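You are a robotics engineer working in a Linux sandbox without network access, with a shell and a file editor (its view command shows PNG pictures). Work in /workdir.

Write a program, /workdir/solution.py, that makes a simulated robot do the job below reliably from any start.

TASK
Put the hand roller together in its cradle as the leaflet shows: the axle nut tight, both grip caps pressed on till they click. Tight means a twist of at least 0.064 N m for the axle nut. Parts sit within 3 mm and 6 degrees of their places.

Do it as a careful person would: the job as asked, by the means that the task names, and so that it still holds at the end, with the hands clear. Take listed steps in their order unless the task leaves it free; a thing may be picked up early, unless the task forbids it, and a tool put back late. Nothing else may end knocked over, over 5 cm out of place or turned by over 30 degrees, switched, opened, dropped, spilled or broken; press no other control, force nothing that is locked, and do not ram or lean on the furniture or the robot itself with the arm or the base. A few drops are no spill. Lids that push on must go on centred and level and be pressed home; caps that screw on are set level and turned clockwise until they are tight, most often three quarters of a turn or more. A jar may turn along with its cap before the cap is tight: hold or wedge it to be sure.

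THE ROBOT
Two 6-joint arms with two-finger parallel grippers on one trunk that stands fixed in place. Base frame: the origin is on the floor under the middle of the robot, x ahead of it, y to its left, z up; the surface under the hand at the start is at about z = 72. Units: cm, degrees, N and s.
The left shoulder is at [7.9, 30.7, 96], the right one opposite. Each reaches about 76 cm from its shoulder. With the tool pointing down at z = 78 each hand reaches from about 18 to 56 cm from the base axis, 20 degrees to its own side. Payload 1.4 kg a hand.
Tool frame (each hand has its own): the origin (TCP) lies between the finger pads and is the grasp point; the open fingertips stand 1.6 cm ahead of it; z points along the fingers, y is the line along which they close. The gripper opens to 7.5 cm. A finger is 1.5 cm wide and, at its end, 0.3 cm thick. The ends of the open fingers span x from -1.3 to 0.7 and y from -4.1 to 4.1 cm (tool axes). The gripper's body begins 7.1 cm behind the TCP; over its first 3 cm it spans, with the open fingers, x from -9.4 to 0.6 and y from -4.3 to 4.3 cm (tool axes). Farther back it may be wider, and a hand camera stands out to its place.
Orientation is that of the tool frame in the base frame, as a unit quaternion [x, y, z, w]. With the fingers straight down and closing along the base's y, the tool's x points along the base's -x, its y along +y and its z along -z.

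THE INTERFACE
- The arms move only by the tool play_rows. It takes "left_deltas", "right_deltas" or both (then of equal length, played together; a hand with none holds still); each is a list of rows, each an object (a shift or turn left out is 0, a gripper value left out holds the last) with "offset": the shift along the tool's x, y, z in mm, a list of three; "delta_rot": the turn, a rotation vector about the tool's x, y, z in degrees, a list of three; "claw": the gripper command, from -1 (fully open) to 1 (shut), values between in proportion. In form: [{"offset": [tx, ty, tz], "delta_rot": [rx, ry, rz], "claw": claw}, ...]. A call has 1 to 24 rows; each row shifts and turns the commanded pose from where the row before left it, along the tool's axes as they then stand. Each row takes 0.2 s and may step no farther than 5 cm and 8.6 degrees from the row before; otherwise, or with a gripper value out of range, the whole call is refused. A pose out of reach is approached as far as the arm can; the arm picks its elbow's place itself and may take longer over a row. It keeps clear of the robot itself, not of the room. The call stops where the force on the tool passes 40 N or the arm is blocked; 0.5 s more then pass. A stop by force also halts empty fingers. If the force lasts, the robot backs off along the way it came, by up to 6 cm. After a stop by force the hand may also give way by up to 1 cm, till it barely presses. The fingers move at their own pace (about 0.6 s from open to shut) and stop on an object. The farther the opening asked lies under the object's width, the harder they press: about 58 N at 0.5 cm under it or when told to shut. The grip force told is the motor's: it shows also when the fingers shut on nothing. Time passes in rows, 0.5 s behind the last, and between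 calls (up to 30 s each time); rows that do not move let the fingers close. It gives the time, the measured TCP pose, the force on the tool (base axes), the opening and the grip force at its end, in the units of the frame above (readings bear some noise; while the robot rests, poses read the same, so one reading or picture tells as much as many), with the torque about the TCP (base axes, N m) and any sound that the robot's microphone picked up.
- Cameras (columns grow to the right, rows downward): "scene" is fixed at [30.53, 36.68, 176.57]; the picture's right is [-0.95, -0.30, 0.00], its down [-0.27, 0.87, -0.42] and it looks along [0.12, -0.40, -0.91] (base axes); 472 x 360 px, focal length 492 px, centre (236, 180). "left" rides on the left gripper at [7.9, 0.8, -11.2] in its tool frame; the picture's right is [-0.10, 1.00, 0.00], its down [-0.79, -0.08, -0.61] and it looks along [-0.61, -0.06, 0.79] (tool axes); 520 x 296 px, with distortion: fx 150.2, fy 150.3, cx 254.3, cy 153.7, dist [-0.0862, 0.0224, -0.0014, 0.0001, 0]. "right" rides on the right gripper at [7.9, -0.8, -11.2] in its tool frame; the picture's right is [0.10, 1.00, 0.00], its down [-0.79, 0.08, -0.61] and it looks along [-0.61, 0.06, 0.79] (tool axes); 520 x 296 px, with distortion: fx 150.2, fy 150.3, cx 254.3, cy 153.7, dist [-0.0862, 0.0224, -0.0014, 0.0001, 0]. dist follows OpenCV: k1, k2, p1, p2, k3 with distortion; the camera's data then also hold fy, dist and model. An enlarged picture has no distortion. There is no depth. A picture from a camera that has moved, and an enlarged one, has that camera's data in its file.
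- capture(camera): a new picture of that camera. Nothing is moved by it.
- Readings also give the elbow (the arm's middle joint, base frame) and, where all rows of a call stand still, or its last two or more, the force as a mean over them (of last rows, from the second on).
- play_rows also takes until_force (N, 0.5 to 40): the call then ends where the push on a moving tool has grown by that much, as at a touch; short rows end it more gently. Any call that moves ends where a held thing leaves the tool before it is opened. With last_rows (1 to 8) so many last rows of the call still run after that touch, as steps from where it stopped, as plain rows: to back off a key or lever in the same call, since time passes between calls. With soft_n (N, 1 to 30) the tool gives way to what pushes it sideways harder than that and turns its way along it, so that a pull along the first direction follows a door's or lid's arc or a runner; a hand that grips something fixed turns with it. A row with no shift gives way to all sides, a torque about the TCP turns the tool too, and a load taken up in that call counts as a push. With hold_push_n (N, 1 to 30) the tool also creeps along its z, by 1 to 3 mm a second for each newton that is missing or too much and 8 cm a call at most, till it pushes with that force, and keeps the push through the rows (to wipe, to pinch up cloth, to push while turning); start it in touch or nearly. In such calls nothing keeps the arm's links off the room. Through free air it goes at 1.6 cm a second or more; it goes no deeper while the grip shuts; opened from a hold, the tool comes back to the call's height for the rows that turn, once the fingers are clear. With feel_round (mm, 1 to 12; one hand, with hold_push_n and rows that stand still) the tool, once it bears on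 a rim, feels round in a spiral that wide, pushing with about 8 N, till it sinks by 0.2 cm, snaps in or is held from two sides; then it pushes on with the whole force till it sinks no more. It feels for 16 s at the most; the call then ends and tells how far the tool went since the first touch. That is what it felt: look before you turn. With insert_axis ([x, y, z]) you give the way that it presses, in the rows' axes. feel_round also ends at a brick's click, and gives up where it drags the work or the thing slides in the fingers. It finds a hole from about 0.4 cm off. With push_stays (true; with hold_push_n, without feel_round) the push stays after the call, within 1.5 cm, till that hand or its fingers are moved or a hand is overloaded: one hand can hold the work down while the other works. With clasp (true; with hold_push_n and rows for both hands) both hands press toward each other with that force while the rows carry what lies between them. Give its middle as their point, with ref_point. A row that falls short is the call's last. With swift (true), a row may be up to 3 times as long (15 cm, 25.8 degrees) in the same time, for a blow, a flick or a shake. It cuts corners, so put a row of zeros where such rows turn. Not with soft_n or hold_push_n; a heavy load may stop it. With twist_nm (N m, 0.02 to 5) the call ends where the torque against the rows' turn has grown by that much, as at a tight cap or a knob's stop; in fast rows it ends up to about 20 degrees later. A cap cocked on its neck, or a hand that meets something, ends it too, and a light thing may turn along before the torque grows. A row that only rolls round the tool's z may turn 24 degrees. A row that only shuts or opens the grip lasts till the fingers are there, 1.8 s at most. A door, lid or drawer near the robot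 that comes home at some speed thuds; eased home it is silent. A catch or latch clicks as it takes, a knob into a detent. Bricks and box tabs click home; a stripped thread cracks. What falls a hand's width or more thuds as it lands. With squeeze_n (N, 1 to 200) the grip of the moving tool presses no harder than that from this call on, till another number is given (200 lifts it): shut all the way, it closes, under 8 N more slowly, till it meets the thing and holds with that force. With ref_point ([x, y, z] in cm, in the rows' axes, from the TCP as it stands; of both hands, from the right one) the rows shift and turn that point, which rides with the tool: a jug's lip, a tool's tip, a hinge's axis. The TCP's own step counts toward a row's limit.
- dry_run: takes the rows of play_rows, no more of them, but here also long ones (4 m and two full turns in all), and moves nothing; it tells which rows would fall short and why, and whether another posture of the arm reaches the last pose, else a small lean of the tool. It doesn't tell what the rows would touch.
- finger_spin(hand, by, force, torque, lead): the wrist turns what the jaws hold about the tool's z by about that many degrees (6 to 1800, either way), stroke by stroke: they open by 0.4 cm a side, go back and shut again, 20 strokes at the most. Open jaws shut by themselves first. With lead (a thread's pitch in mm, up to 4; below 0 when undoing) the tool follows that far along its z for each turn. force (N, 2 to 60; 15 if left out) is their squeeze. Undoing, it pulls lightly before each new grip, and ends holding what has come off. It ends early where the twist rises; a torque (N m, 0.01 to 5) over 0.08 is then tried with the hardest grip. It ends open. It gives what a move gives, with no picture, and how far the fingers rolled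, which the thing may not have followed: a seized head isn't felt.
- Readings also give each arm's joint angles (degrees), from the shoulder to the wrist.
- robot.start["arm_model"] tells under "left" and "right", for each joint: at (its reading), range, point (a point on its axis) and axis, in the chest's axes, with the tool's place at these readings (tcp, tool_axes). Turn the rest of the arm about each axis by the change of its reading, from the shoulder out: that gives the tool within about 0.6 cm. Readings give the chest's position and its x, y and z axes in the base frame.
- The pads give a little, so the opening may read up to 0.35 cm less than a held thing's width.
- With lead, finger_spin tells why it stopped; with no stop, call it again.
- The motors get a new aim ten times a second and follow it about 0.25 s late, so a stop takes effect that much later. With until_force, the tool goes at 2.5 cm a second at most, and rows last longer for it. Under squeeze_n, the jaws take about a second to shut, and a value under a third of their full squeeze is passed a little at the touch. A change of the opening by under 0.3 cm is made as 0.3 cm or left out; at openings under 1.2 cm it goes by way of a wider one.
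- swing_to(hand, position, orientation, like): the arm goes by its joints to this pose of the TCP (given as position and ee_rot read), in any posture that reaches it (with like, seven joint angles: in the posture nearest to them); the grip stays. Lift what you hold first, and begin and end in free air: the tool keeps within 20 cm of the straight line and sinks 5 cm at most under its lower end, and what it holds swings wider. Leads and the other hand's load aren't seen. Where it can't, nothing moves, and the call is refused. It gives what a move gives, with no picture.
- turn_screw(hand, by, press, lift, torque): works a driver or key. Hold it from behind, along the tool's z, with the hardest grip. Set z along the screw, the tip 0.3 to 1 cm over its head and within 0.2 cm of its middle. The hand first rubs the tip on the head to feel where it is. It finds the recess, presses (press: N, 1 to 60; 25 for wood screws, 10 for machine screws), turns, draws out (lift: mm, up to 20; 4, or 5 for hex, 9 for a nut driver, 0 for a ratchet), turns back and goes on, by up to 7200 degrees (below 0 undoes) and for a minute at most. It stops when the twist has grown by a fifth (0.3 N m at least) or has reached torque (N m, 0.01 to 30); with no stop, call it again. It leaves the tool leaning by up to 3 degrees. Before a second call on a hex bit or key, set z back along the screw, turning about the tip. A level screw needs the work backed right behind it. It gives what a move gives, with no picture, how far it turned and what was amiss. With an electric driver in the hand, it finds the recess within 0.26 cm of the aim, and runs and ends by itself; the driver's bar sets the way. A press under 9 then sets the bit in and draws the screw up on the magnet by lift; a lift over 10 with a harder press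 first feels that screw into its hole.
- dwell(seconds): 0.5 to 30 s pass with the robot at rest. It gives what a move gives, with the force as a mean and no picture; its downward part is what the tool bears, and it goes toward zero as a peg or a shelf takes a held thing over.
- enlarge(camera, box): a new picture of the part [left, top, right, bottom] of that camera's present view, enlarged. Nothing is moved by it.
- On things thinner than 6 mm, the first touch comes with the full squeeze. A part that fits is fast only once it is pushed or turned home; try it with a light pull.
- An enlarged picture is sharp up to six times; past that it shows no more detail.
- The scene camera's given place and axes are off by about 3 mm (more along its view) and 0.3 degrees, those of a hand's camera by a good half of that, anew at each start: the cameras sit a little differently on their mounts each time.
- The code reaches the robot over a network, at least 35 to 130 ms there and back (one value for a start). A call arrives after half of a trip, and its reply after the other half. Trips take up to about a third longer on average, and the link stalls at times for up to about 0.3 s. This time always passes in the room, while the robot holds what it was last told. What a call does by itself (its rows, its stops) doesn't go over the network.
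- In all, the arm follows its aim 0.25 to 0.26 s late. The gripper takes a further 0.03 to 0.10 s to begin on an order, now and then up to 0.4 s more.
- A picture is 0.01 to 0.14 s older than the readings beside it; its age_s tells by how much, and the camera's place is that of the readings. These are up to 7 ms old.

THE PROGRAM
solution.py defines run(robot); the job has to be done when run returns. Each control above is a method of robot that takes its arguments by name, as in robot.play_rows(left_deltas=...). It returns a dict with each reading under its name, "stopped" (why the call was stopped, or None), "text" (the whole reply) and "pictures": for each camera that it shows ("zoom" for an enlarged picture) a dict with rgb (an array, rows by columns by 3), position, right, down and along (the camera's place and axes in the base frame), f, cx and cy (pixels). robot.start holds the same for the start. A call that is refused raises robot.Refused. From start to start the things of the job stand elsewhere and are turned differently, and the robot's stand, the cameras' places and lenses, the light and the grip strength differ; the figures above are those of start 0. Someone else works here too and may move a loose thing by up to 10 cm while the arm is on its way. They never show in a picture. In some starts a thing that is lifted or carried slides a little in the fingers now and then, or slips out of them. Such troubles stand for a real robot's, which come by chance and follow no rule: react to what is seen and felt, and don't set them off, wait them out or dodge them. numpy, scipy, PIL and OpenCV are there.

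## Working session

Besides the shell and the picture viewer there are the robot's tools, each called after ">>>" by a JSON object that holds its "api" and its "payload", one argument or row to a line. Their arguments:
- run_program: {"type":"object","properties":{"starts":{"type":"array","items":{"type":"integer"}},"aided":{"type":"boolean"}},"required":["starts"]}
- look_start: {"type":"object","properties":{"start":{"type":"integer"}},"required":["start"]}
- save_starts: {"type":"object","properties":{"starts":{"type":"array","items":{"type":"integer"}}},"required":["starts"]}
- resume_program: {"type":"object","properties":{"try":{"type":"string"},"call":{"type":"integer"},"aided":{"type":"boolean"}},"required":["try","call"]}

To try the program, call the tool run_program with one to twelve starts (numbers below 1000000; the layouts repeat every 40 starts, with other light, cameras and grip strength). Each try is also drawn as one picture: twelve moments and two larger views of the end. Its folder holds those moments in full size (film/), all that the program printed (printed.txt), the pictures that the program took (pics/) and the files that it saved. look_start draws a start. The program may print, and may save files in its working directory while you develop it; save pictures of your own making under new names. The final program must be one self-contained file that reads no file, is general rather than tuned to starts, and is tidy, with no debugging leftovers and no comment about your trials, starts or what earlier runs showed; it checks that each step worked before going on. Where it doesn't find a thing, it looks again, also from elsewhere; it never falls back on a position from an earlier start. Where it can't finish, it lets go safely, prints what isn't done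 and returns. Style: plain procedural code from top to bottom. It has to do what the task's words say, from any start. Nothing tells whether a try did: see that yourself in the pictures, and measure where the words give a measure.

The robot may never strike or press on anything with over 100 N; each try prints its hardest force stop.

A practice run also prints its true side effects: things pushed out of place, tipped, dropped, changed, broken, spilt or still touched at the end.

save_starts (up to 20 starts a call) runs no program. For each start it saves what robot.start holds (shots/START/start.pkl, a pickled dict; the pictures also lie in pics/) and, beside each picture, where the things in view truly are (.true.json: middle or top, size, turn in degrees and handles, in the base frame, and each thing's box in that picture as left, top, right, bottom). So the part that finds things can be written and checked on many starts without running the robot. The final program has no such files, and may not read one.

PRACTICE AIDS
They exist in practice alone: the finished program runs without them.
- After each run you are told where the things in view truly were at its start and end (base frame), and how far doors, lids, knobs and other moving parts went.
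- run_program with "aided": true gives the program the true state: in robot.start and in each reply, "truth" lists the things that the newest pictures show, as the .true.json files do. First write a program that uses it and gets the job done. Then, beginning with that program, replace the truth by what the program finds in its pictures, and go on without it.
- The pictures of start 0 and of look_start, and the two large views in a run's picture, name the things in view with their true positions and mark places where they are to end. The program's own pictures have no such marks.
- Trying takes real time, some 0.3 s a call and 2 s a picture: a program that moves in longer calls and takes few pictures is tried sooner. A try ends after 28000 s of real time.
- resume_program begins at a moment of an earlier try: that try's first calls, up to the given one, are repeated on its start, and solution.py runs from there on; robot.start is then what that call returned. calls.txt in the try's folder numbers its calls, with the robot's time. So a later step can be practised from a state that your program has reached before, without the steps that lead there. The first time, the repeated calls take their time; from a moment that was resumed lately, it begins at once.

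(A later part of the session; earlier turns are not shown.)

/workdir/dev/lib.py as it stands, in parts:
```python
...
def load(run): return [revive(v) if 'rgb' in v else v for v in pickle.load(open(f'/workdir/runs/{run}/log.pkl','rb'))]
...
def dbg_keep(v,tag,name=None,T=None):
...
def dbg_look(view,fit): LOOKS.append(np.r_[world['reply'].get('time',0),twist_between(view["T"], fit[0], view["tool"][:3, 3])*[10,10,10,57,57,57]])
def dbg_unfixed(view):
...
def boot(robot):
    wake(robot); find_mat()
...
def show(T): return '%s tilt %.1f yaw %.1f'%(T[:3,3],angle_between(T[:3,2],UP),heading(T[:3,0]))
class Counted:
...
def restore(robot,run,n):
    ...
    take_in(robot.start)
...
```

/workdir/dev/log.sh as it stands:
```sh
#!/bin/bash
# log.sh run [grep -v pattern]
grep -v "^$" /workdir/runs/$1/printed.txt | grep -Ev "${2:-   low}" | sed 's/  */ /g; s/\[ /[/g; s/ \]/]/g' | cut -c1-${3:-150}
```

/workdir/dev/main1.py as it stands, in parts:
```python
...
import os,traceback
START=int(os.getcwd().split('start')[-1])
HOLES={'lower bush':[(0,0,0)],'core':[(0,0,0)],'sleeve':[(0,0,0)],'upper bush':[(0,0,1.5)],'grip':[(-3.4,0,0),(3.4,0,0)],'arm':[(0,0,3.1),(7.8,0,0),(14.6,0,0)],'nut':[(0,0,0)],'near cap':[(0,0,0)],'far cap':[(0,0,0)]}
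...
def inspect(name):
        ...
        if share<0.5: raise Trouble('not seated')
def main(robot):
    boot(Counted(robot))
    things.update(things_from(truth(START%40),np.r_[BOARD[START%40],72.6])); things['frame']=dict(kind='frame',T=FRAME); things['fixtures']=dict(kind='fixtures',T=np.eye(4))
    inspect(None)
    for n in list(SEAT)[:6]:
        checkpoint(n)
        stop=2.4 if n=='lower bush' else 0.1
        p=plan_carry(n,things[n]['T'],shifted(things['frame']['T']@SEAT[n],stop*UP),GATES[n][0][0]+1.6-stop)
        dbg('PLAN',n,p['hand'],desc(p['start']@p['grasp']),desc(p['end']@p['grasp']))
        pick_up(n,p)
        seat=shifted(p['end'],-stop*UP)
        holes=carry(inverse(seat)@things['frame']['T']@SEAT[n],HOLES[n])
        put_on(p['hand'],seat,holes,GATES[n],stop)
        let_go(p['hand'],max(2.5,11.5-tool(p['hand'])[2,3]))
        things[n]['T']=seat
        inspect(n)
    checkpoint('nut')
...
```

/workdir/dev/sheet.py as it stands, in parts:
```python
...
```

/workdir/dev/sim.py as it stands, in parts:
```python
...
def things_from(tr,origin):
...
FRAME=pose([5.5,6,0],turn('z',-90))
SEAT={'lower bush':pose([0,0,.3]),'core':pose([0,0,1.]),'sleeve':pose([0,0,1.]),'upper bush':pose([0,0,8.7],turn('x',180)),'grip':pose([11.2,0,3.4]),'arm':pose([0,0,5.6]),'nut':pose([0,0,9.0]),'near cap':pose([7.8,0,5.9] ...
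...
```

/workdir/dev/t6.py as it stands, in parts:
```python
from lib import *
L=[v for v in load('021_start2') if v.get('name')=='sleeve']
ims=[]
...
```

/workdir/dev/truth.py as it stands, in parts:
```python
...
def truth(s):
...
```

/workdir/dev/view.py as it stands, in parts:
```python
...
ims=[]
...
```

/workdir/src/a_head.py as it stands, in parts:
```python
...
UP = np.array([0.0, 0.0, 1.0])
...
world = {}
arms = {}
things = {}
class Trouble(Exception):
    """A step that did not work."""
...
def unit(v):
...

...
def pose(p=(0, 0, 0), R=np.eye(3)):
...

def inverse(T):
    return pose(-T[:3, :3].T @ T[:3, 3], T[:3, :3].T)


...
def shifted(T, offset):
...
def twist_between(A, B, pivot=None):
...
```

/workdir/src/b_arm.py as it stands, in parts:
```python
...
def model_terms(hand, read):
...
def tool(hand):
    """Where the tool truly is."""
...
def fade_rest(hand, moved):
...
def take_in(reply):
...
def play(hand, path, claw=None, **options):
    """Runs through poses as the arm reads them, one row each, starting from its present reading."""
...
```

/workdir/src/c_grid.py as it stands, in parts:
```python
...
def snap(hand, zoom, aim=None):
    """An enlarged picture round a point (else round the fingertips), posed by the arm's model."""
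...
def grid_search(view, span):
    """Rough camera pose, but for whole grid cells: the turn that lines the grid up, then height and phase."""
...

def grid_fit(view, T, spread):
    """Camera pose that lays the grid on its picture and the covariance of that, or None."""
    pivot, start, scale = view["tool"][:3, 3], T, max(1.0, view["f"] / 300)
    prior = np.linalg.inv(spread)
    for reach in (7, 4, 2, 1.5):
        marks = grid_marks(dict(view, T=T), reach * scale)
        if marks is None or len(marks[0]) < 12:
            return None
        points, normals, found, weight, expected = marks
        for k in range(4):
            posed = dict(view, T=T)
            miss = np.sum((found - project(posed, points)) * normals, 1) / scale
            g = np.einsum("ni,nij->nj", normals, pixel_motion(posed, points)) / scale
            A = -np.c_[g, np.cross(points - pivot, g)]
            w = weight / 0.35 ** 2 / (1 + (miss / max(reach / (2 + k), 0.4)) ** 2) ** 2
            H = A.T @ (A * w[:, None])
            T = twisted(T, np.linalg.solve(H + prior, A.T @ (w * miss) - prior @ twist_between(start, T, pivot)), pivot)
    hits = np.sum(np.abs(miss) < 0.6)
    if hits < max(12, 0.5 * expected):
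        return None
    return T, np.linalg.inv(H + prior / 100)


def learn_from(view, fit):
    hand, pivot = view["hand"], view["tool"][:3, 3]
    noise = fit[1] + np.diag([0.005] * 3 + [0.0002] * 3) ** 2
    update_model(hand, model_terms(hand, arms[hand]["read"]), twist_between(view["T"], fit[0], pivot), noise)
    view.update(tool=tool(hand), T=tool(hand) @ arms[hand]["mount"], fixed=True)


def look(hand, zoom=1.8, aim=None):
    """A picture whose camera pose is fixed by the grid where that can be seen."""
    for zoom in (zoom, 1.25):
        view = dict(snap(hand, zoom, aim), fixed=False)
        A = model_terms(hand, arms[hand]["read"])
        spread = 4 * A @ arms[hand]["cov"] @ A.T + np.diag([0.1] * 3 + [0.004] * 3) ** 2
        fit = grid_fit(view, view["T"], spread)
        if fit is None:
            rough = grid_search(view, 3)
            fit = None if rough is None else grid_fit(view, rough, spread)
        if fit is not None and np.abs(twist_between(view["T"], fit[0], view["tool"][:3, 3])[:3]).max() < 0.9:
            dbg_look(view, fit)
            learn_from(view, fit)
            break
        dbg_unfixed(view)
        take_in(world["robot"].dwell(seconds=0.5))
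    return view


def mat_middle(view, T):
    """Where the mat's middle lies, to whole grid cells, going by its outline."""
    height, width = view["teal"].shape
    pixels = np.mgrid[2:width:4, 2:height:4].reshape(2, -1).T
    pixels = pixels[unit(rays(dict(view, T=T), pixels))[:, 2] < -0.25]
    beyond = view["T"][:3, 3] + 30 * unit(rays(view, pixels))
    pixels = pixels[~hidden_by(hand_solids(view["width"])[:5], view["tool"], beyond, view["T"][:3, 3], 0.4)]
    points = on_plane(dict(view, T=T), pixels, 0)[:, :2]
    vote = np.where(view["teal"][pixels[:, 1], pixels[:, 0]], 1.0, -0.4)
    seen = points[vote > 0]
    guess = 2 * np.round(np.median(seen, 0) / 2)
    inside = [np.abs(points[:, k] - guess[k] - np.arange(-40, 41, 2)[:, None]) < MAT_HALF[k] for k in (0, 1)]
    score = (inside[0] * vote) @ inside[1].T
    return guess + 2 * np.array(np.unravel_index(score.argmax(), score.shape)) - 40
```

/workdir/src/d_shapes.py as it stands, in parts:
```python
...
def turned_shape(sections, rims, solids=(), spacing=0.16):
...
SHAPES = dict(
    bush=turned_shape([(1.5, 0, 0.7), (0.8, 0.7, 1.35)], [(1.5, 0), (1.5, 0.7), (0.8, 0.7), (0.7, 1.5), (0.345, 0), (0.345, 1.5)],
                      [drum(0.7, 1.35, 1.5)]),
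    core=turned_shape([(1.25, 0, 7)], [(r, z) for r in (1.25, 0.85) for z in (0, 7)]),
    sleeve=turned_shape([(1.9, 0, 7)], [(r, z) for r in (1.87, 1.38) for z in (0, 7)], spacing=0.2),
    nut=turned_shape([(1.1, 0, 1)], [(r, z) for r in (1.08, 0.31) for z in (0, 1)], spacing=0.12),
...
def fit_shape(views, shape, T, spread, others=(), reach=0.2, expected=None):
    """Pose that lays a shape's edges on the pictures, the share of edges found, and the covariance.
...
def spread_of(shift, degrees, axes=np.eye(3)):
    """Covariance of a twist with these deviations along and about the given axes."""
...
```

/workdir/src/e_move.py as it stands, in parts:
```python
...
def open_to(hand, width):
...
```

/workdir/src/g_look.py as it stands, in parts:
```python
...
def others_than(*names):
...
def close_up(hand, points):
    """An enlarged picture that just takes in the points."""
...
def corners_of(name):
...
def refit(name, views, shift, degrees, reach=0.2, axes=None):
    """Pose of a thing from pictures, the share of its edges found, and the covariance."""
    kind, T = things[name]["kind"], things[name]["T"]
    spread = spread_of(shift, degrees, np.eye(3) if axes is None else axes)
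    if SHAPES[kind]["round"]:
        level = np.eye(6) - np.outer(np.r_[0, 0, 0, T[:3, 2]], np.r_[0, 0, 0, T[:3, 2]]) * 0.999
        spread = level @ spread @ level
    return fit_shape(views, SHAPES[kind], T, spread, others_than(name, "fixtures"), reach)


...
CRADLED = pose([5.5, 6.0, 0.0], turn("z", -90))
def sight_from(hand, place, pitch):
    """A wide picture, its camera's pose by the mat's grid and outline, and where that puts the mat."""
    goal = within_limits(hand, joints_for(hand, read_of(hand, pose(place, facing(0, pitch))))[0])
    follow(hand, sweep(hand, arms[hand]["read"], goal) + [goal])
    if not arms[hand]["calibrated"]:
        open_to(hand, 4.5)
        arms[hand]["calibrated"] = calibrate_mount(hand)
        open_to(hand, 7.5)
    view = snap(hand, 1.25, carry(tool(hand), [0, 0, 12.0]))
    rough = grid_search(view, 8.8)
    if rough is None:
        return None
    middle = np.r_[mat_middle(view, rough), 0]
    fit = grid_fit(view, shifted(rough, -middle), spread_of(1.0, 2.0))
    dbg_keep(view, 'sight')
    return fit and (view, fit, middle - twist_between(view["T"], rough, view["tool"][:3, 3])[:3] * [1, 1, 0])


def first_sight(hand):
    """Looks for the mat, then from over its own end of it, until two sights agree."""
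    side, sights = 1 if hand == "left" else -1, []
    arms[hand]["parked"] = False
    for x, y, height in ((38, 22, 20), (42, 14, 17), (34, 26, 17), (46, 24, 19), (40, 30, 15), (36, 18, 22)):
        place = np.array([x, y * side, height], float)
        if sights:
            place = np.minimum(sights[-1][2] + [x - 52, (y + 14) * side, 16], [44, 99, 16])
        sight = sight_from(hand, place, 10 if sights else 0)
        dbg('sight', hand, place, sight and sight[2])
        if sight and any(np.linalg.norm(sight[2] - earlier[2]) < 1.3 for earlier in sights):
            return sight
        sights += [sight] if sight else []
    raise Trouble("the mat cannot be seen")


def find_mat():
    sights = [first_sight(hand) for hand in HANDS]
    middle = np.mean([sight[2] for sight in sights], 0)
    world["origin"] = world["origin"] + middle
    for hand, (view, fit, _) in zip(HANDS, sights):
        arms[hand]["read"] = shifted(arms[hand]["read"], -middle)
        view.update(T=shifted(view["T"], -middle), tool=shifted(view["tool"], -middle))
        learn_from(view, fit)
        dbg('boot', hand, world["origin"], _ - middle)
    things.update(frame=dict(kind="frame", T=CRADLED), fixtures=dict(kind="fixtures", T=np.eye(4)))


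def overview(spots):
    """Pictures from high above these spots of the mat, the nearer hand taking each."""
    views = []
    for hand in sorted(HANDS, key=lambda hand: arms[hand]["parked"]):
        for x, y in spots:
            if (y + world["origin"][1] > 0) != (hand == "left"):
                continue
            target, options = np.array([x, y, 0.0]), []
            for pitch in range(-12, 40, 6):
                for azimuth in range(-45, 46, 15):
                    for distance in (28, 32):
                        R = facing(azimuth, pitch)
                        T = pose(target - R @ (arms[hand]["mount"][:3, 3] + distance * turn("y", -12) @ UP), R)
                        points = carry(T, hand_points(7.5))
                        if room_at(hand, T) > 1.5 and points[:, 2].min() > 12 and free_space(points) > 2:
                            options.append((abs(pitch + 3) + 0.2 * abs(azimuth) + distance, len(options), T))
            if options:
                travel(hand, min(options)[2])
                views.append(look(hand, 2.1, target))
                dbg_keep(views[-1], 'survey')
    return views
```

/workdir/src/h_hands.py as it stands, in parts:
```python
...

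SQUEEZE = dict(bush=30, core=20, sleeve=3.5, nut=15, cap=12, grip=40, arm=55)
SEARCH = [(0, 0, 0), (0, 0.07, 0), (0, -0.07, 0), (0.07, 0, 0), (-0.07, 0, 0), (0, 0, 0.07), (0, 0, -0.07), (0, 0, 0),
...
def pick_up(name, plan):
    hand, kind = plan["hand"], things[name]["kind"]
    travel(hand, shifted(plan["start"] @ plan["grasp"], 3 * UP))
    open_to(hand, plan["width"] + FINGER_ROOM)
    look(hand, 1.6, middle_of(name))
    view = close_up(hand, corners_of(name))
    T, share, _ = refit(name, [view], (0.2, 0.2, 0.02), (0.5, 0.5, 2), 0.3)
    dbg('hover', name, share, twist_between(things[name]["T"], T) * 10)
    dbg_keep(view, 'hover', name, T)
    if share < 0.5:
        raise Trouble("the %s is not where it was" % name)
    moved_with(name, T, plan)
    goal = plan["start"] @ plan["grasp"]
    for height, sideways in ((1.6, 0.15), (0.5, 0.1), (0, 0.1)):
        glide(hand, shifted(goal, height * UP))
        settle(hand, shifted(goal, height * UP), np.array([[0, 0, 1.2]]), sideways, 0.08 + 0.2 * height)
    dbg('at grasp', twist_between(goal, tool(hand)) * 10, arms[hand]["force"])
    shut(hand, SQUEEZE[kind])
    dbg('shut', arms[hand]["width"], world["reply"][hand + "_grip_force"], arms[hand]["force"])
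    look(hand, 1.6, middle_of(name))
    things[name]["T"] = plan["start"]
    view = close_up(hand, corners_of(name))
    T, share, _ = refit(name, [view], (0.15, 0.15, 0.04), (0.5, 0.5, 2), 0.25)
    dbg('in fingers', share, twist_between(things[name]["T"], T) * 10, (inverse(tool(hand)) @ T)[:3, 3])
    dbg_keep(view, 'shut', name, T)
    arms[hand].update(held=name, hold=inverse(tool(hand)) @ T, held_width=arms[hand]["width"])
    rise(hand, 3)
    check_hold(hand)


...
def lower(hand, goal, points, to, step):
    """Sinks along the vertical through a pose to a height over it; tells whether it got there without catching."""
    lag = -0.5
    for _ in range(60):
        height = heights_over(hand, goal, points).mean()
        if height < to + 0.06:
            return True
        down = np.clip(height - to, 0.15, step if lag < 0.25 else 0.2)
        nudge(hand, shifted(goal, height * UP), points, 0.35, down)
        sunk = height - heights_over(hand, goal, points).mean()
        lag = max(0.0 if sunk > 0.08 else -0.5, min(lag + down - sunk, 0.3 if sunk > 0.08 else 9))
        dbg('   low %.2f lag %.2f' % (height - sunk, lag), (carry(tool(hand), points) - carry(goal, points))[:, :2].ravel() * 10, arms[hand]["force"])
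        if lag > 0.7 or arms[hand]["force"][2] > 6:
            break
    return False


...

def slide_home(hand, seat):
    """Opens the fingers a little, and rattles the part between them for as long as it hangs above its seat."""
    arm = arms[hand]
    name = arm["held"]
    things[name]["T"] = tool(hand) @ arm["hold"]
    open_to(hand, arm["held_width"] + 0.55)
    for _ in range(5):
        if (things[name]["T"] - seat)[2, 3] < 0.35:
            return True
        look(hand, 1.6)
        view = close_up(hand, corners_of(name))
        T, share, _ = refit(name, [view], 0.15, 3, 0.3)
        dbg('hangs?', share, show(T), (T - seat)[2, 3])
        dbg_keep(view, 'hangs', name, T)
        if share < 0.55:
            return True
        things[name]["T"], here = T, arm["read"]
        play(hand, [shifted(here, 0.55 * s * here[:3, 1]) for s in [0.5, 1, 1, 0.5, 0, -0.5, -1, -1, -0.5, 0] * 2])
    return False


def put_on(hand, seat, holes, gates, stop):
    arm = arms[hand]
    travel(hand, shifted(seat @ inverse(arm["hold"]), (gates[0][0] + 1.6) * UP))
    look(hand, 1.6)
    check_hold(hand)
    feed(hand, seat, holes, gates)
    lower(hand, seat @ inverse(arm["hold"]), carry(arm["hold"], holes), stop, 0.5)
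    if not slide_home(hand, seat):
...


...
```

View /workdir/pics/a.png

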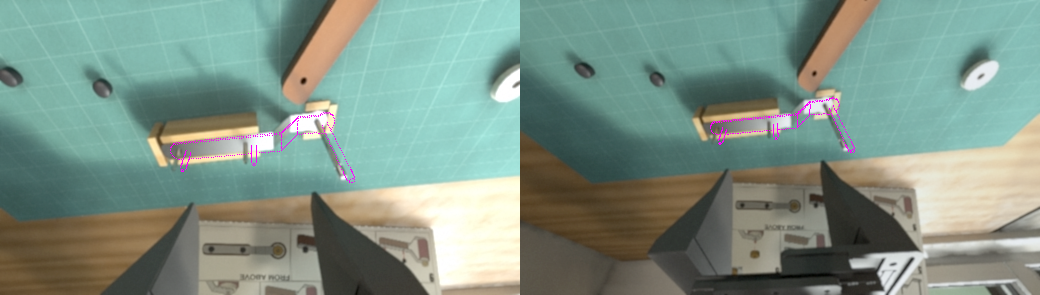

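```bash
cd /workdir/dev; cat > t7.py <<'E'
from lib import *
import inspect,re
src=open('/workdir/src/c_grid.py').read()
a=src.index('def grid_fit'); b=src.index('def learn_from')
exec(src[a:b].replace("    if hits <","    print('hits',hits,len(miss),expected,twist_between(view['T'],T,pivot)*[10,10,10,57,57,57])\n    if hits <"))
LL=load('021_start2'); L=[v for v in LL if v['tag']=='unfixed']
for v in L:
    for span in (3,8.8):
        r=grid_search(v,span); print(span,twist_between(v['T'],r,v['tool'][:3,3])*[10,10,10,57,57,57])
        grid_fit(v,r,spread_of(0.5,1.5))
    grid_fit(v,v['T'],spread_of(0.5,1.5))
E
python3 t7.py
```

```text
3 [ 1.75  4.75 -0.8   1.39 -0.6  -0.  ]
hits 402 417 483 [ 2.2   5.49 -0.89  1.22 -0.34 -0.09]
8.8 [ 3.25  4.25 -1.6   1.59  0.   -0.  ]
hits 402 417 483 [ 2.21  5.49 -0.89  1.22 -0.34 -0.09]
hits 388 414 482 [  2.18 -14.32  -0.86   1.22  -0.35  -0.09]
3 [ 3.25  5.25 -1.6   1.39  0.2   0.  ]
hits 456 492 578 [ 1.99  5.87 -1.17  1.21 -0.32 -0.09]
8.8 [ 2.75  4.25 -1.6   1.59  0.   -0.  ]
hits 457 493 578 [ 1.98  5.87 -1.17  1.21 -0.32 -0.09]
hits 435 492 573 [  1.87 -13.91  -1.22   1.19  -0.37  -0.09]
```

```bash
cd /workdir; cat > dev/ed.py <<'E'
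def sub(f,a,b):
    f='/workdir/'+f; s=open(f).read(); assert s.count(a)>=1,(f,a); open(f,'w').write(s.replace(a,b))
def between(f,a,b,new):
    f='/workdir/'+f; s=open(f).read(); i=s.index(a); j=s.index(b,i+1) if b else len(s); open(f,'w').write(s[:i]+new+s[j:])
E
cd dev; python3 - <<'E'
from ed import *
between('src/c_grid.py','def look(','def mat_middle','''def grid_fix(view):
    """The camera's pose by the grid, in the cell that the arm's model makes likeliest, or None."""
    A, pivot = model_terms(view["hand"], arms[view["hand"]]["read"]), view["tool"][:3, 3]
    spread = 4 * A @ arms[view["hand"]]["cov"] @ A.T + np.diag([0.1] * 3 + [0.004] * 3) ** 2
    fit = grid_fit(view, view["T"], spread)
    if fit is None:
        rough = grid_search(view, 3)
        fit = None if rough is None else grid_fit(view, rough, spread)
    if fit is None:
        return None
    cells = np.array([(x, y, 0, 0, 0, 0) for x in (0, -2, 2) for y in (0, -2, 2)])
    errors = twist_between(view["T"], fit[0], pivot) + cells
    k = np.argmin(np.sum(errors @ np.linalg.inv(spread) * errors, 1))
    if np.abs(errors[k, :3]).max() > 1.1:
        return None
    return grid_fit(view, shifted(fit[0], cells[k, :3]), spread) if k else fit


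def look(hand, zoom=1.8, aim=None):
    """A picture whose camera pose is fixed by the grid where that can be seen."""
    for zoom in (zoom, 1.25):
        view = dict(snap(hand, zoom, aim), fixed=False)
        fit = grid_fix(view)
        if fit is not None:
            dbg_look(view, fit)
            learn_from(view, fit)
            break
        dbg_unfixed(view)
        take_in(world["robot"].dwell(seconds=0.5))
    return view


''')
between('src/g_look.py','''    dbg_keep(view, 'sight')''','def overview','''    dbg_keep(view, 'sight')
    middle = middle - twist_between(view["T"], rough, view["tool"][:3, 3])[:3] * [1, 1, 0]
    return fit and dict(view=view, fit=fit, middle=middle, read=arms[hand]["read"])


def first_sights(hand):
    """Looks for the mat, then from over its own end of it, until two sights agree."""
    side, sights = 1 if hand == "left" else -1, []
    arms[hand]["parked"] = False
    for x, y, height in ((38, 22, 20), (42, 14, 17), (34, 26, 17), (46, 24, 19), (40, 30, 15), (36, 18, 22)):
        place = np.array([x, y * side, height], float)
        if sights:
            place = np.minimum(sights[-1]["middle"] + [x - 52, (y + 14) * side, 16], [44, 99, 16])
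        sight = sight_from(hand, place, 10 if sights else 0)
        dbg('sight', hand, place, sight and sight["middle"])
        for earlier in sights if sight else []:
            if np.linalg.norm(sight["middle"] - earlier["middle"]) < 1.3:
                return earlier, sight
        sights += [sight] if sight else []
    raise Trouble("the mat cannot be seen")


def find_mat():
    sights = first_sights("left") + first_sights("right")
    middle = np.mean([sight["middle"] for sight in sights], 0)
    world["origin"] = world["origin"] + middle
    for sight in sights:
        hand = sight["view"]["hand"]
        fade_rest(hand, 20)
        arms[hand]["read"] = shifted(sight["read"], -middle)
        learn_from(dict(hand=hand, tool=tool(hand), T=tool(hand) @ arms[hand]["mount"]), sight["fit"])
    dbg('boot', world["origin"])
    things.update(frame=dict(kind="frame", T=CRADLED), fixtures=dict(kind="fixtures", T=np.eye(4)))


''')
sub('src/a_head.py','''def inverse(T):
    return pose(-T[:3, :3].T @ T[:3, 3], T[:3, :3].T)
''','''def inverse(T):
    return np.linalg.inv(T)
''')
sub('src/g_look.py','''    return fit_shape(views, SHAPES[kind], T, spread, others_than(name, "fixtures"), reach)''',
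'''    squash = np.diag([1, things[name].get("squash", 1), 1, 1])
    T, share, cov = fit_shape(views, SHAPES[kind], T @ squash, spread, others_than(name, "fixtures"), reach)
    return T @ inverse(squash), share, cov''')
sub('src/d_shapes.py','sleeve=turned_shape([(1.9, 0, 7)], [(r, z) for r in (1.87, 1.38)','sleeve=turned_shape([(1.88, 0, 7)], [(r, z) for r in (1.87, 1.38)')
sub('src/h_hands.py','''    things[name]["T"] = plan["start"]
''','''    things[name].update(T=plan["start"], squash=min((arms[hand]["width"] - 0.03) / 3.76, 1) if kind == "sleeve" else 1)
''')
sub('src/h_hands.py','sleeve=3.5','sleeve=2')
between('src/h_hands.py','def slide_home','def put_on','''def slide_home(hand, seat):
    """Opens the fingers a little, and rattles the part between them for as long as it hangs above its seat."""
    arm = arms[hand]
    name = arm["held"]
    things[name].update(T=tool(hand) @ arm["hold"], squash=1)
    open_to(hand, arm["held_width"] + 0.55)
    here = arm["read"]
    ways = np.array([here[:3, 1], unit(np.cross(here[:3, 1], UP))])
    for count in range(14):
        if (things[name]["T"] - seat)[2, 3] < 0.35:
            return True
        view = close_up(hand, corners_of(name))
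        T, share, _ = refit(name, [view], 0.15, 3, 0.3)
        dbg('hangs?', share, show(T), (T - seat)[2, 3])
        dbg_keep(view, 'hangs', name, T)
        if share < 0.55:
            return True
        things[name]["T"] = T
        angles = np.radians(45) * np.arange(1, 21) * (-1) ** count
        play(hand, [shifted(here, [0.55 * np.sin(a), 0.35 * (count % 3 > 0) * np.cos(a)] @ ways) for a in angles] + [here] * 2)
    return False


''')
sub('dev/main1.py','''def main(robot):
    boot(Counted(robot))
    things.update(things_from(truth(START%40),np.r_[BOARD[START%40],72.6])); things['frame']=dict(kind='frame',T=FRAME); things['fixtures']=dict(kind='fixtures',T=np.eye(4))
    inspect(None)
    for n in list(SEAT)[:6]:
''','''RESUME=[]
def main(robot):
    if RESUME: restore(robot,*RESUME[:2])
    else:
        boot(Counted(robot))
        things.update(things_from(truth(START%40),np.r_[BOARD[START%40],72.6])); things['frame']=dict(kind='frame',T=FRAME); things['fixtures']=dict(kind='fixtures',T=np.eye(4))
        inspect(None)
    for n in list(SEAT)[list(SEAT).index(RESUME[2]) if RESUME else 0:6]:
''')
sub('dev/main1.py',"START=int(os.getcwd().split('start')[-1])","import re; START=int(re.search(r'start(\\d+)',os.getcwd()).group(1))")
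E
cd ..; cat > solution.py <<'E'
import sys; sys.path.insert(0,'/workdir/dev')
from main1 import *
RESUME+=['021_start2',186,'sleeve']
E
```

```text
(no output)
```

>>> {"api": "resume_program", "payload": {
  "try": "021_start2",
  "call": 186
}}

```text
start 2: the program ran to its end; ended at 221 s after 48 calls; force stops 0; side effects: br sleeve is still touched; picture: runs/022_start2/film.png
truly, at the start (base frame, cm): nylon bush middle [23.6, 23.3, 73.3], turned -141.0 degrees; roller core middle [27.6, 1.0, 76.1], turned -138.0 degrees; rubber sleeve middle [26.1, 15.2, 76.1], turned -99.0 degrees; nylon bush middle [41.0, 27.0, 73.3], turned 90.0 degrees; wooden grip middle [35.7, 8.9, 73.7], turned 143.0 degrees; side arm middle [39.4, 37.2, 74.3], turned 35.0 degrees; axle nut middle [21.3, -12.4, 73.1], turned 157.0 degrees; grip cap middle [37.6, -11.6, 73.2], turned 136.0 degrees; grip cap middle [35.9, -19.2, 73.2], turned 135.0 degrees; roller frame middle [43.0, 1.3, 77.7], turned -90.0 degrees; project board middle [37.5, 3.0, 74.3], turned -90.0 degrees; hand roller leaflet middle [70.5, 10.2, 85.3], turned -100.0 degrees
truly, at the end (base frame, cm): nylon bush middle [43.0, 9.0, 73.7], turned 116.0 degrees; roller core middle [42.7, 8.8, 77.2], turned -38.0 degrees; rubber sleeve middle [43.3, 9.3, 83.8], turned -29.0 degrees; nylon bush middle [41.0, 27.0, 73.3], turned 90.0 degrees; wooden grip middle [35.7, 8.9, 73.7], turned 143.0 degrees; side arm middle [39.4, 37.2, 74.3], turned 35.0 degrees; axle nut middle [21.3, -12.4, 73.1], turned 157.0 degrees; grip cap middle [37.6, -11.6, 73.2], turned 136.0 degrees; grip cap middle [35.9, -19.2, 73.2], turned 135.0 degrees; roller frame middle [42.9, 1.3, 77.7], turned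 -89.0 degrees; project board middle [37.5, 3.0, 74.3], turned -90.0 degrees; hand roller leaflet middle [70.5, 10.2, 85.3], turned -100.0 degrees
  178 CHECKPOINT sleeve 186
  178 PLAN sleeve left dir [ 0. -0. -1.] x-39 dir [ 0. -0. -1.] x40
  184 hover sleeve 0.84 [-0.45  0.02  0.12 -0.01  0.03 -0.  ]
  187 at grasp [-0.04  0.31  0.09 -0.01  0.    0.01] [ 0.5 -2.2  2.4]
  190 shut 3.56 3.80 [-0.3 -0.8  0.6]
  190 in fingers 0.83 [ 0.51  1.38  0.49 -0.02 -0.04  0.  ] [-0.1   0.   -0.63]
  191 hold 1 0.94 [ 0.29  0.05 -0.56] [ 0.04 -0.34  0.  ] 3.56
  196 hold 1 0.84 [-0.33 -0.05  0.54] [-0.06  0.75 -0.  ] 3.56
  197    low 10.74 lag 0.00 [-0.28 -1.34] [ 3.2 -2.4  0.1]
  198    low 10.04 lag 0.00 [-1.12 -0.19] [ 2.1 -1.3  0.8]
  199    low 9.81 lag 0.21 [ 0.14 -0.88] [ 1.5 -1.1  1. ]
  200    low 9.59 lag 0.20 [ 0.32 -0.82] [ 1.2 -1.2  1.1]
  200 lined up [0.08 0.18] frame seen [ 0.05 -0.    0.  ] 1.00
  201    low 9.37 lag 0.00 [-0.54 -0.67] [-1.8  0.9 -0.8]
  202    low 9.22 lag 0.05 [ 0.05 -0.86] [-1.4 -0.4  0.3]
  202    low 9.08 lag 0.10 [-0.06 -0.36] [ 1.2 -1.6  0.4]
  204    low 8.45 lag 0.00 [-0.57  1.35] [-12.1   4.2  -3.2]
  204 hold 7 0.57 [ 3.43  0.3  -3.09] [-0.1   1.89  0.01] 3.78
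  205    low 8.59 lag 0.00 [-1.68 -2.2 ] [ 2.9 -1.1  2.2]
  206    low 8.05 lag 0.07 [-0.59 -0.57] [-1.6 -0.3  0.1]
  206    low 7.38 lag 0.00 [-2.09  0.6 ] [2.1 0.1 0.7]
  215 lined up [0.05 0.15] frame seen [-0.01  1.22  0.01] 0.85
  216    low 7.40 lag -0.30 [0.19 0.71] [-2.   1.6  2.9]
  217    low 7.39 lag -0.11 [0.42 0.45] [-0.4 -0.9  4.5]
  218    low 7.25 lag 0.00 [2.53 0.62] [ 0.3 -0.6  4.3]
  219    low 7.09 lag 0.04 [3.47 0.93] [-3.   3.   3.7]
  220    low 7.08 lag 0.23 [3.94 0.74] [0.2 1.2 4.6]
  221    low 6.55 lag 0.00 [2.95 1.52] [ 7.  -0.2  3.5]
  221 hold 7 0.30 [ 4.18 -0.72 -1.9 ] [ 0.19 13.19 -0.04] 3.78
Traceback (most recent call last):
  File "/workdir/dev/main1.py", line 38, in run
    try: main(robot)
         ~~~~^^^^^^^
  File "/workdir/dev/main1.py", line 32, in main
    put_on(p['hand'],seat,holes,GATES[n],stop)
    ~~~~~~^^^^^^^^^^^^^^^^^^^^^^^^^^^^^^^^^^^^
  File "/workdir/src/h_hands.py", line 148, in put_on
    feed(hand, seat, holes, gates)
    ~~~~^^^^^^^^^^^^^^^^^^^^^^^^^^
  File "/workdir/src/h_hands.py", line 111, in feed
    check_hold(hand)
    ~~~~~~~~~~^^^^^^
  File "/workdir/src/h_hands.py", line 63, in check_hold
    raise Trouble("the %s has shifted too far in the fingers" % name)
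lib.Trouble: the sleeve has shifted too far in the fingers
```

```bash
cd /workdir/dev; python3 - <<'E'
from ed import *
sub('src/g_look.py','''    squash = np.diag([1, things[name].get("squash", 1), 1, 1])
''','''    squash = np.eye(4)
    for arm in arms.values():
        if arm["held"] == name and kind == "sleeve":
            squash[1, 1] = min((arm["width"] - 0.03) / 3.76, 1)
''')
sub('src/h_hands.py','''    things[name].update(T=plan["start"], squash=min((arms[hand]["width"] - 0.03) / 3.76, 1) if kind == "sleeve" else 1)
''','''    things[name]["T"], arms[hand]["held"] = plan["start"], name
''')
sub('src/h_hands.py','''things[name].update(T=tool(hand) @ arm["hold"], squash=1)''','''things[name]["T"] = tool(hand) @ arm["hold"]''')
sub('src/h_hands.py','''arms[hand].update(held=name, hold=''','''arms[hand].update(hold=''')
sub('src/h_hands.py','''.ravel() * 10, arms[hand]["force"])''','''.ravel() * 10, arms[hand]["force"], arms[hand]["width"])''')
E
```

```text
(no output)
```

>>> {"api": "resume_program", "payload": {
  "try": "021_start2",
  "call": 186
}}

```text
start 2: the program ran to its end; ended at 607 s after 430 calls; force stops 0; side effects: br upper is still touched; picture: runs/023_start2/film.png
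truly, at the start (base frame, cm): nylon bush middle [23.6, 23.3, 73.3], turned -141.0 degrees; roller core middle [27.6, 1.0, 76.1], turned -138.0 degrees; rubber sleeve middle [26.1, 15.2, 76.1], turned -99.0 degrees; nylon bush middle [41.0, 27.0, 73.3], turned 90.0 degrees; wooden grip middle [35.7, 8.9, 73.7], turned 143.0 degrees; side arm middle [39.4, 37.2, 74.3], turned 35.0 degrees; axle nut middle [21.3, -12.4, 73.1], turned 157.0 degrees; grip cap middle [37.6, -11.6, 73.2], turned 136.0 degrees; grip cap middle [35.9, -19.2, 73.2], turned 135.0 degrees; roller frame middle [43.0, 1.3, 77.7], turned -90.0 degrees; project board middle [37.5, 3.0, 74.3], turned -90.0 degrees; hand roller leaflet middle [70.5, 10.2, 85.3], turned -100.0 degrees
truly, at the end (base frame, cm): nylon bush middle [43.1, 9.0, 73.6], turned 115.0 degrees; roller core middle [43.1, 9.1, 77.1], turned -37.0 degrees; rubber sleeve middle [43.1, 9.1, 77.1], turned -23.0 degrees; nylon bush middle [43.0, 9.0, 81.1], turned 59.0 degrees; wooden grip middle [43.0, -2.2, 77.1], turned 90.0 degrees; side arm middle [43.0, 1.3, 80.2], turned -90.0 degrees; axle nut middle [21.3, -12.4, 73.1], turned 157.0 degrees; grip cap middle [37.6, -11.6, 73.2], turned 136.0 degrees; grip cap middle [35.9, -19.2, 73.2], turned 135.0 degrees; roller frame middle [43.0, 1.3, 77.7], turned -90.0 degrees; project board middle [37.5, 3.0, 74.3], turned -90.0 degrees; hand roller leaflet middle [70.5, 10.2, 85.3], turned -100.0 degrees
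08 0.05] frame seen [0. 0. 0.] 0.00
  522    low 1.69 lag 0.00 [0.51 0.67 0.48 0.61 0.4  0.61] [ 2.2 -1.8  0.1] 1.70
  523    low 1.68 lag 0.18 [ 1.02 -0.21  1.09 -0.41  1.06 -0.41] [ 1.8 -2.5  0.5] 1.70
  524    low 1.46 lag 0.16 [0.42 0.64 0.46 0.49 0.37 0.49] [ 2.6 -1.6 -0.3] 1.70
  524    low 1.42 lag 0.32 [ 0.73 -0.51  1.04 -0.52  1.3  -0.52] [-7.3  5.9 -0.7] 1.70
  525    low 1.29 lag 0.30 [ 0.6  -0.76  0.99 -0.91  1.27 -0.91] [-0.3  0.1  0. ] 1.70
  526    low 1.14 lag 0.30 [ 0.05 -0.19  0.45 -0.29  0.71 -0.29] [ 4.8 -3.9  0. ] 1.70
  527    low 0.96 lag 0.30 [0.54 0.29 0.66 0.22 0.64 0.22] [ 7.1 -7.2 -0.3] 1.70
  528    low 0.71 lag 0.25 [-0.04  0.25 -0.12  0.26 -0.24  0.26] [-1.5 -0.4  0.8] 1.70
  528 hold 7 0.72 [ 0.22  0.12 -0.32] [-0.1   0.18 -0.06] 1.70
  529    low 0.47 lag 0.00 [-0.15  0.03 -0.09  0.14 -0.14  0.14] [ 1.5 -1.5  3.2] 1.70
  530    low 0.38 lag 0.28 [-0.37  0.32 -0.27  0.47 -0.32  0.48] [-7.1  6.5  2.5] 1.70
  530    low 0.37 lag 0.47 [0.05 0.36 0.13 0.46 0.02 0.46] [-1.8  1.6  1.9] 1.70
  531    low 0.37 lag 0.67 [-0.03  0.4   0.06  0.5  -0.04  0.5 ] [-2.1  1.7  3.5] 1.70
  532    low 0.36 lag 0.86 [-0.15  0.24 -0.06  0.35 -0.16  0.35] [-0.7 -0.7  4.4] 1.70
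  534 hangs? 0.83 [5.43 6.04 6.27] tilt 2.2 yaw -89.9 0.56
  539 hangs? 0.72 [5.48 5.93 6.33] tilt 2.2 yaw -89.9 0.62
  544 hangs? 0.80 [5.47 6.04 6.3 ] tilt 2.4 yaw -89.9 0.60
  550 hangs? 0.79 [5.37 5.97 6.31] tilt 2.1 yaw -89.9 0.60
  555 hangs? 0.85 [5.42 6.01 6.26] tilt 2.0 yaw -89.8 0.56
  560 hangs? 0.82 [5.44 5.95 6.36] tilt 2.1 yaw -89.9 0.66
  565 hangs? 0.83 [5.43 6.04 6.35] tilt 2.4 yaw -89.8 0.65
  570 hangs? 0.82 [5.49 5.91 6.35] tilt 2.0 yaw -90.3 0.65
  575 hangs? 0.84 [5.42 6.01 6.29] tilt 2.1 yaw -89.9 0.58
  581 hangs? 0.79 [5.32 5.87 6.34] tilt 2.1 yaw -89.9 0.63
  586 hangs? 0.82 [5.41 5.95 6.32] tilt 2.3 yaw -89.9 0.62
  591 hangs? 0.81 [5.35 5.87 6.31] tilt 2.0 yaw -90.1 0.61
  596 hangs? 0.76 [5.51 6.   6.27] tilt 2.2 yaw -90.2 0.57
  601 hangs? 0.81 [5.44 5.88 6.34] tilt 2.1 yaw -90.6 0.63
Traceback (most recent call last):
  File "/workdir/dev/main1.py", line 38, in run
    try: main(robot)
         ~~~~^^^^^^^
  File "/workdir/dev/main1.py", line 32, in main
    put_on(p['hand'],seat,holes,GATES[n],stop)
    ~~~~~~^^^^^^^^^^^^^^^^^^^^^^^^^^^^^^^^^^^^
  File "/workdir/src/h_hands.py", line 151, in put_on
    raise Trouble("the %s hangs above its seat" % arm["held"])
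lib.Trouble: the arm hangs above its seat
```

```bash
cd /workdir; dev/log.sh 023_start2 | head -75 | cut -c1-130; cd dev; python3 view.py 023_start2 hold,hangs,two arm,grip,frame -26:-11
```

```text
 178 CHECKPOINT sleeve 186
 178 PLAN sleeve left dir [0. -0. -1.] x-39 dir [0. -0. -1.] x40
 183 hover sleeve 0.84 [-0.49 0.02 0.11 -0. 0.04 0.]
 194 at grasp [-0.44 0.34 0.52 0.03 0.05 -0.01] [-3.2 2.1 -1.3]
 196 shut 3.56 3.30 [-1.8 0.9 0.4]
 196 in fingers 0.89 [0.58 0.17 0.37 -0.02 -0.08 0.] [-0.05 0. -0.46]
 198 hold 1 0.94 [0.2 0.03 -0.55] [0.05 -0.34 0.] 3.56
 203 hold 1 0.85 [-0.28 -0.04 0.46] [-0.06 0.85 -0.] 3.56
 207 lined up [0.05 0.08] frame seen [0.01 1.11 0.01] 1.00
 211 hold 1 0.84 [-0.18 -0.02 0.17] [-0.03 -0.13 0.] 3.78
 217 lined up [0.03 0.13] frame seen [-0.04 1.29 0.02] 0.80
 224 hold 1 0.86 [-0.03 0.11 0.14] [-0.3 0.32 -0.] 3.78
 224 caught at [6.98]
 230 lined up [0.04 0.05] frame seen [-0.03 1.32 0.02] 0.82
 234 hold 1 0.84 [0.05 0.07 0.06] [-0.25 0.4 -0.] 3.78
 234 caught at [7.02]
 245 lined up [0.03 0.01] frame seen [-0.05 1.34 0.02] 0.81
 255 hold 1 0.84 [-0.39 0.29 -1.45] [-0.79 0.01 -0.] 3.81
 255 caught at [6.89]
 264 lined up [0.04 0.04] frame seen [0.03 1.25 0.01] 0.87
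 270 hold 1 0.85 [0.18 -0.1 -0.3] [0.21 0.07 -0.] 3.78
 270 caught at [6.99]
 294 lined up [0.19 0.14] frame seen [0.14 1.17 0.05] 0.79
 298 hold 3 0.82 [-0.02 -0.22 0.18] [0.42 0.36 -0.] 3.78
 298 caught at [6.96]
 311 lined up [0.05 0.03] frame seen [0.01 1.22 0.01] 0.88
 320 hold 1 0.82 [1.17 -0.28 -0.73] [0.57 3.65 -0.05] 3.78
 346 frame 0.71 [5.51 6. -0.02] tilt 0.2 yaw -90.2 [5.5 6.03 10.18] [5.47 -1.78 6.8] [5.44 -8.58 6.82]
 346 seated sleeve 0.94 [-0.1 0.16 8.01] tilt 179.7 yaw -50.1
 346 CHECKPOINT upper bush 397
 346 PLAN upper bush left dir [0. 0. -1.] x0 dir [0. -0. -1.] x-30
 353 hover upper bush 0.94 [-0.05 -0.26 0.08 -0. -0.03 0.]
 360 at grasp [0.6 -0.34 -0.42 0.02 -0.01 -0.03] [-2.9 0.2 0.1]
 363 shut 2.89 27.60 [-0.6 0.3 0.3]
 363 in fingers 0.92 [0.06 0.25 0.31 -0. 0.01 -0.] [0.15 0. 1.06]
 365 hold 1 0.95 [0.05 -0.02 0.01] [0.01 0.16 -0.] 2.89
 368 hold 1 0.90 [0.04 -0.02 0.03] [-0.06 0.06 0.] 2.89
 380 lined up [0.1 0.12] frame seen [0.1 -0.1 0.04] 0.62
 385 hold 1 0.89 [0. -0.03 0.05] [-0.06 -0.17 0.] 2.89
 392 hangs? 0.91 [5.51 6.04 10.28] tilt 179.3 yaw 149.8 1.60
 397 hangs? 0.13 [5.17 6.32 10.75] tilt 171.2 yaw 149.5 2.08
 409 frame 0.69 [5.49 6. 0.08] tilt 0.2 yaw -90.1 [5.5 6.02 10.28] [5.48 -1.78 6.9] [5.47 -8.58 6.92]
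 409 seated upper bush 0.52 [0.01 0.04 8.49] tilt 177.4 yaw -120.1
 409 CHECKPOINT grip 466
 409 PLAN grip right dir [-0.1 0.08 -0.99] x143 dir [-0. 0.13 -0.99] x90
 427 hover grip 0.98 [-0.28 -0.15 -0.01 -0.01 -0.01 0.07]
 441 at grasp [0.37 0.75 0.11 -0.01 0. -0.01] [-6.3 -8.5 -0.7]
 444 shut 2.51 35.20 [2.9 2.9 -0.7]
 444 in fingers 0.96 [0.36 0.33 -0.11 -0.03 0.02 -0.01] [-0.02 0.01 2.23]
 445 hold 1 0.96 [-0.17 0.01 0.22] [-0.02 -0.02 -0.04] 2.51
 449 hold 1 0.97 [-0.13 0.05 0.21] [-0.2 -0.16 0.05] 2.51
 454 lined up [0.08 0.19] frame seen [-0.03 -0.07 0.01] 0.78
 459 hold 1 0.97 [-0.06 0.02 0.07] [-0.23 -0.06 0.] 2.51
 479 frame 0.79 [5.48 6.02 0.11] tilt 0.6 yaw -89.7 [5.39 5.97 10.31] [5.46 -1.81 6.86] [5.5 -8.61 6.83]
 479 seated grip 0.99 [11.21 0.05 3.36] tilt 0.6 yaw 179.8
 479 CHECKPOINT arm 535
 479 PLAN arm left dir [0. 0. -1.] x35 dir [0.01 0.01 -1.] x-90
 492 hover arm 0.95 [-0.18 -0.17 -0.63 0.06 -0.06 0.01]
 501 at grasp [0.93 0.01 0.79 0.03 -0.01 -0.02] [1. -0.3 0.5]
 503 shut 1.70 55.10 [-1.5 -1.1 0.6]
 503 in fingers 0.83 [0.19 0.07 0.49 -0.04 0.04 -0.03] [4.11 -0. 2.14]
 505 hold 1 0.81 [0.23 -0.08 -0.21] [0.04 0.07 0.07] 1.70
 513 hold 7 0.77 [0.3 -0.02 2.63] [-0.25 1.64 0.02] 1.70
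 521 lined up [0.08 0.05] frame seen [0. 0. 0.] 0.00
 528 hold 7 0.72 [0.22 0.12 -0.32] [-0.1 0.18 -0.06] 1.70
 534 hangs? 0.83 [5.43 6.04 6.27] tilt 2.2 yaw -89.9 0.56
 539 hangs? 0.72 [5.48 5.93 6.33] tilt 2.2 yaw -89.9 0.62
 544 hangs? 0.80 [5.47 6.04 6.3] tilt 2.4 yaw -89.9 0.60
 550 hangs? 0.79 [5.37 5.97 6.31] tilt 2.1 yaw -89.9 0.60
 555 hangs? 0.85 [5.42 6.01 6.26] tilt 2.0 yaw -89.8 0.56
 560 hangs? 0.82 [5.44 5.95 6.36] tilt 2.1 yaw -89.9 0.66
 565 hangs? 0.83 [5.43 6.04 6.35] tilt 2.4 yaw -89.8 0.65
 570 hangs? 0.82 [5.49 5.91 6.35] tilt 2.0 yaw -90.3 0.65
 575 hangs? 0.84 [5.42 6.01 6.29] tilt 2.1 yaw -89.9 0.58
 581 hangs? 0.79 [5.32 5.87 6.34] tilt 2.1 yaw -89.9 0.63
15
```

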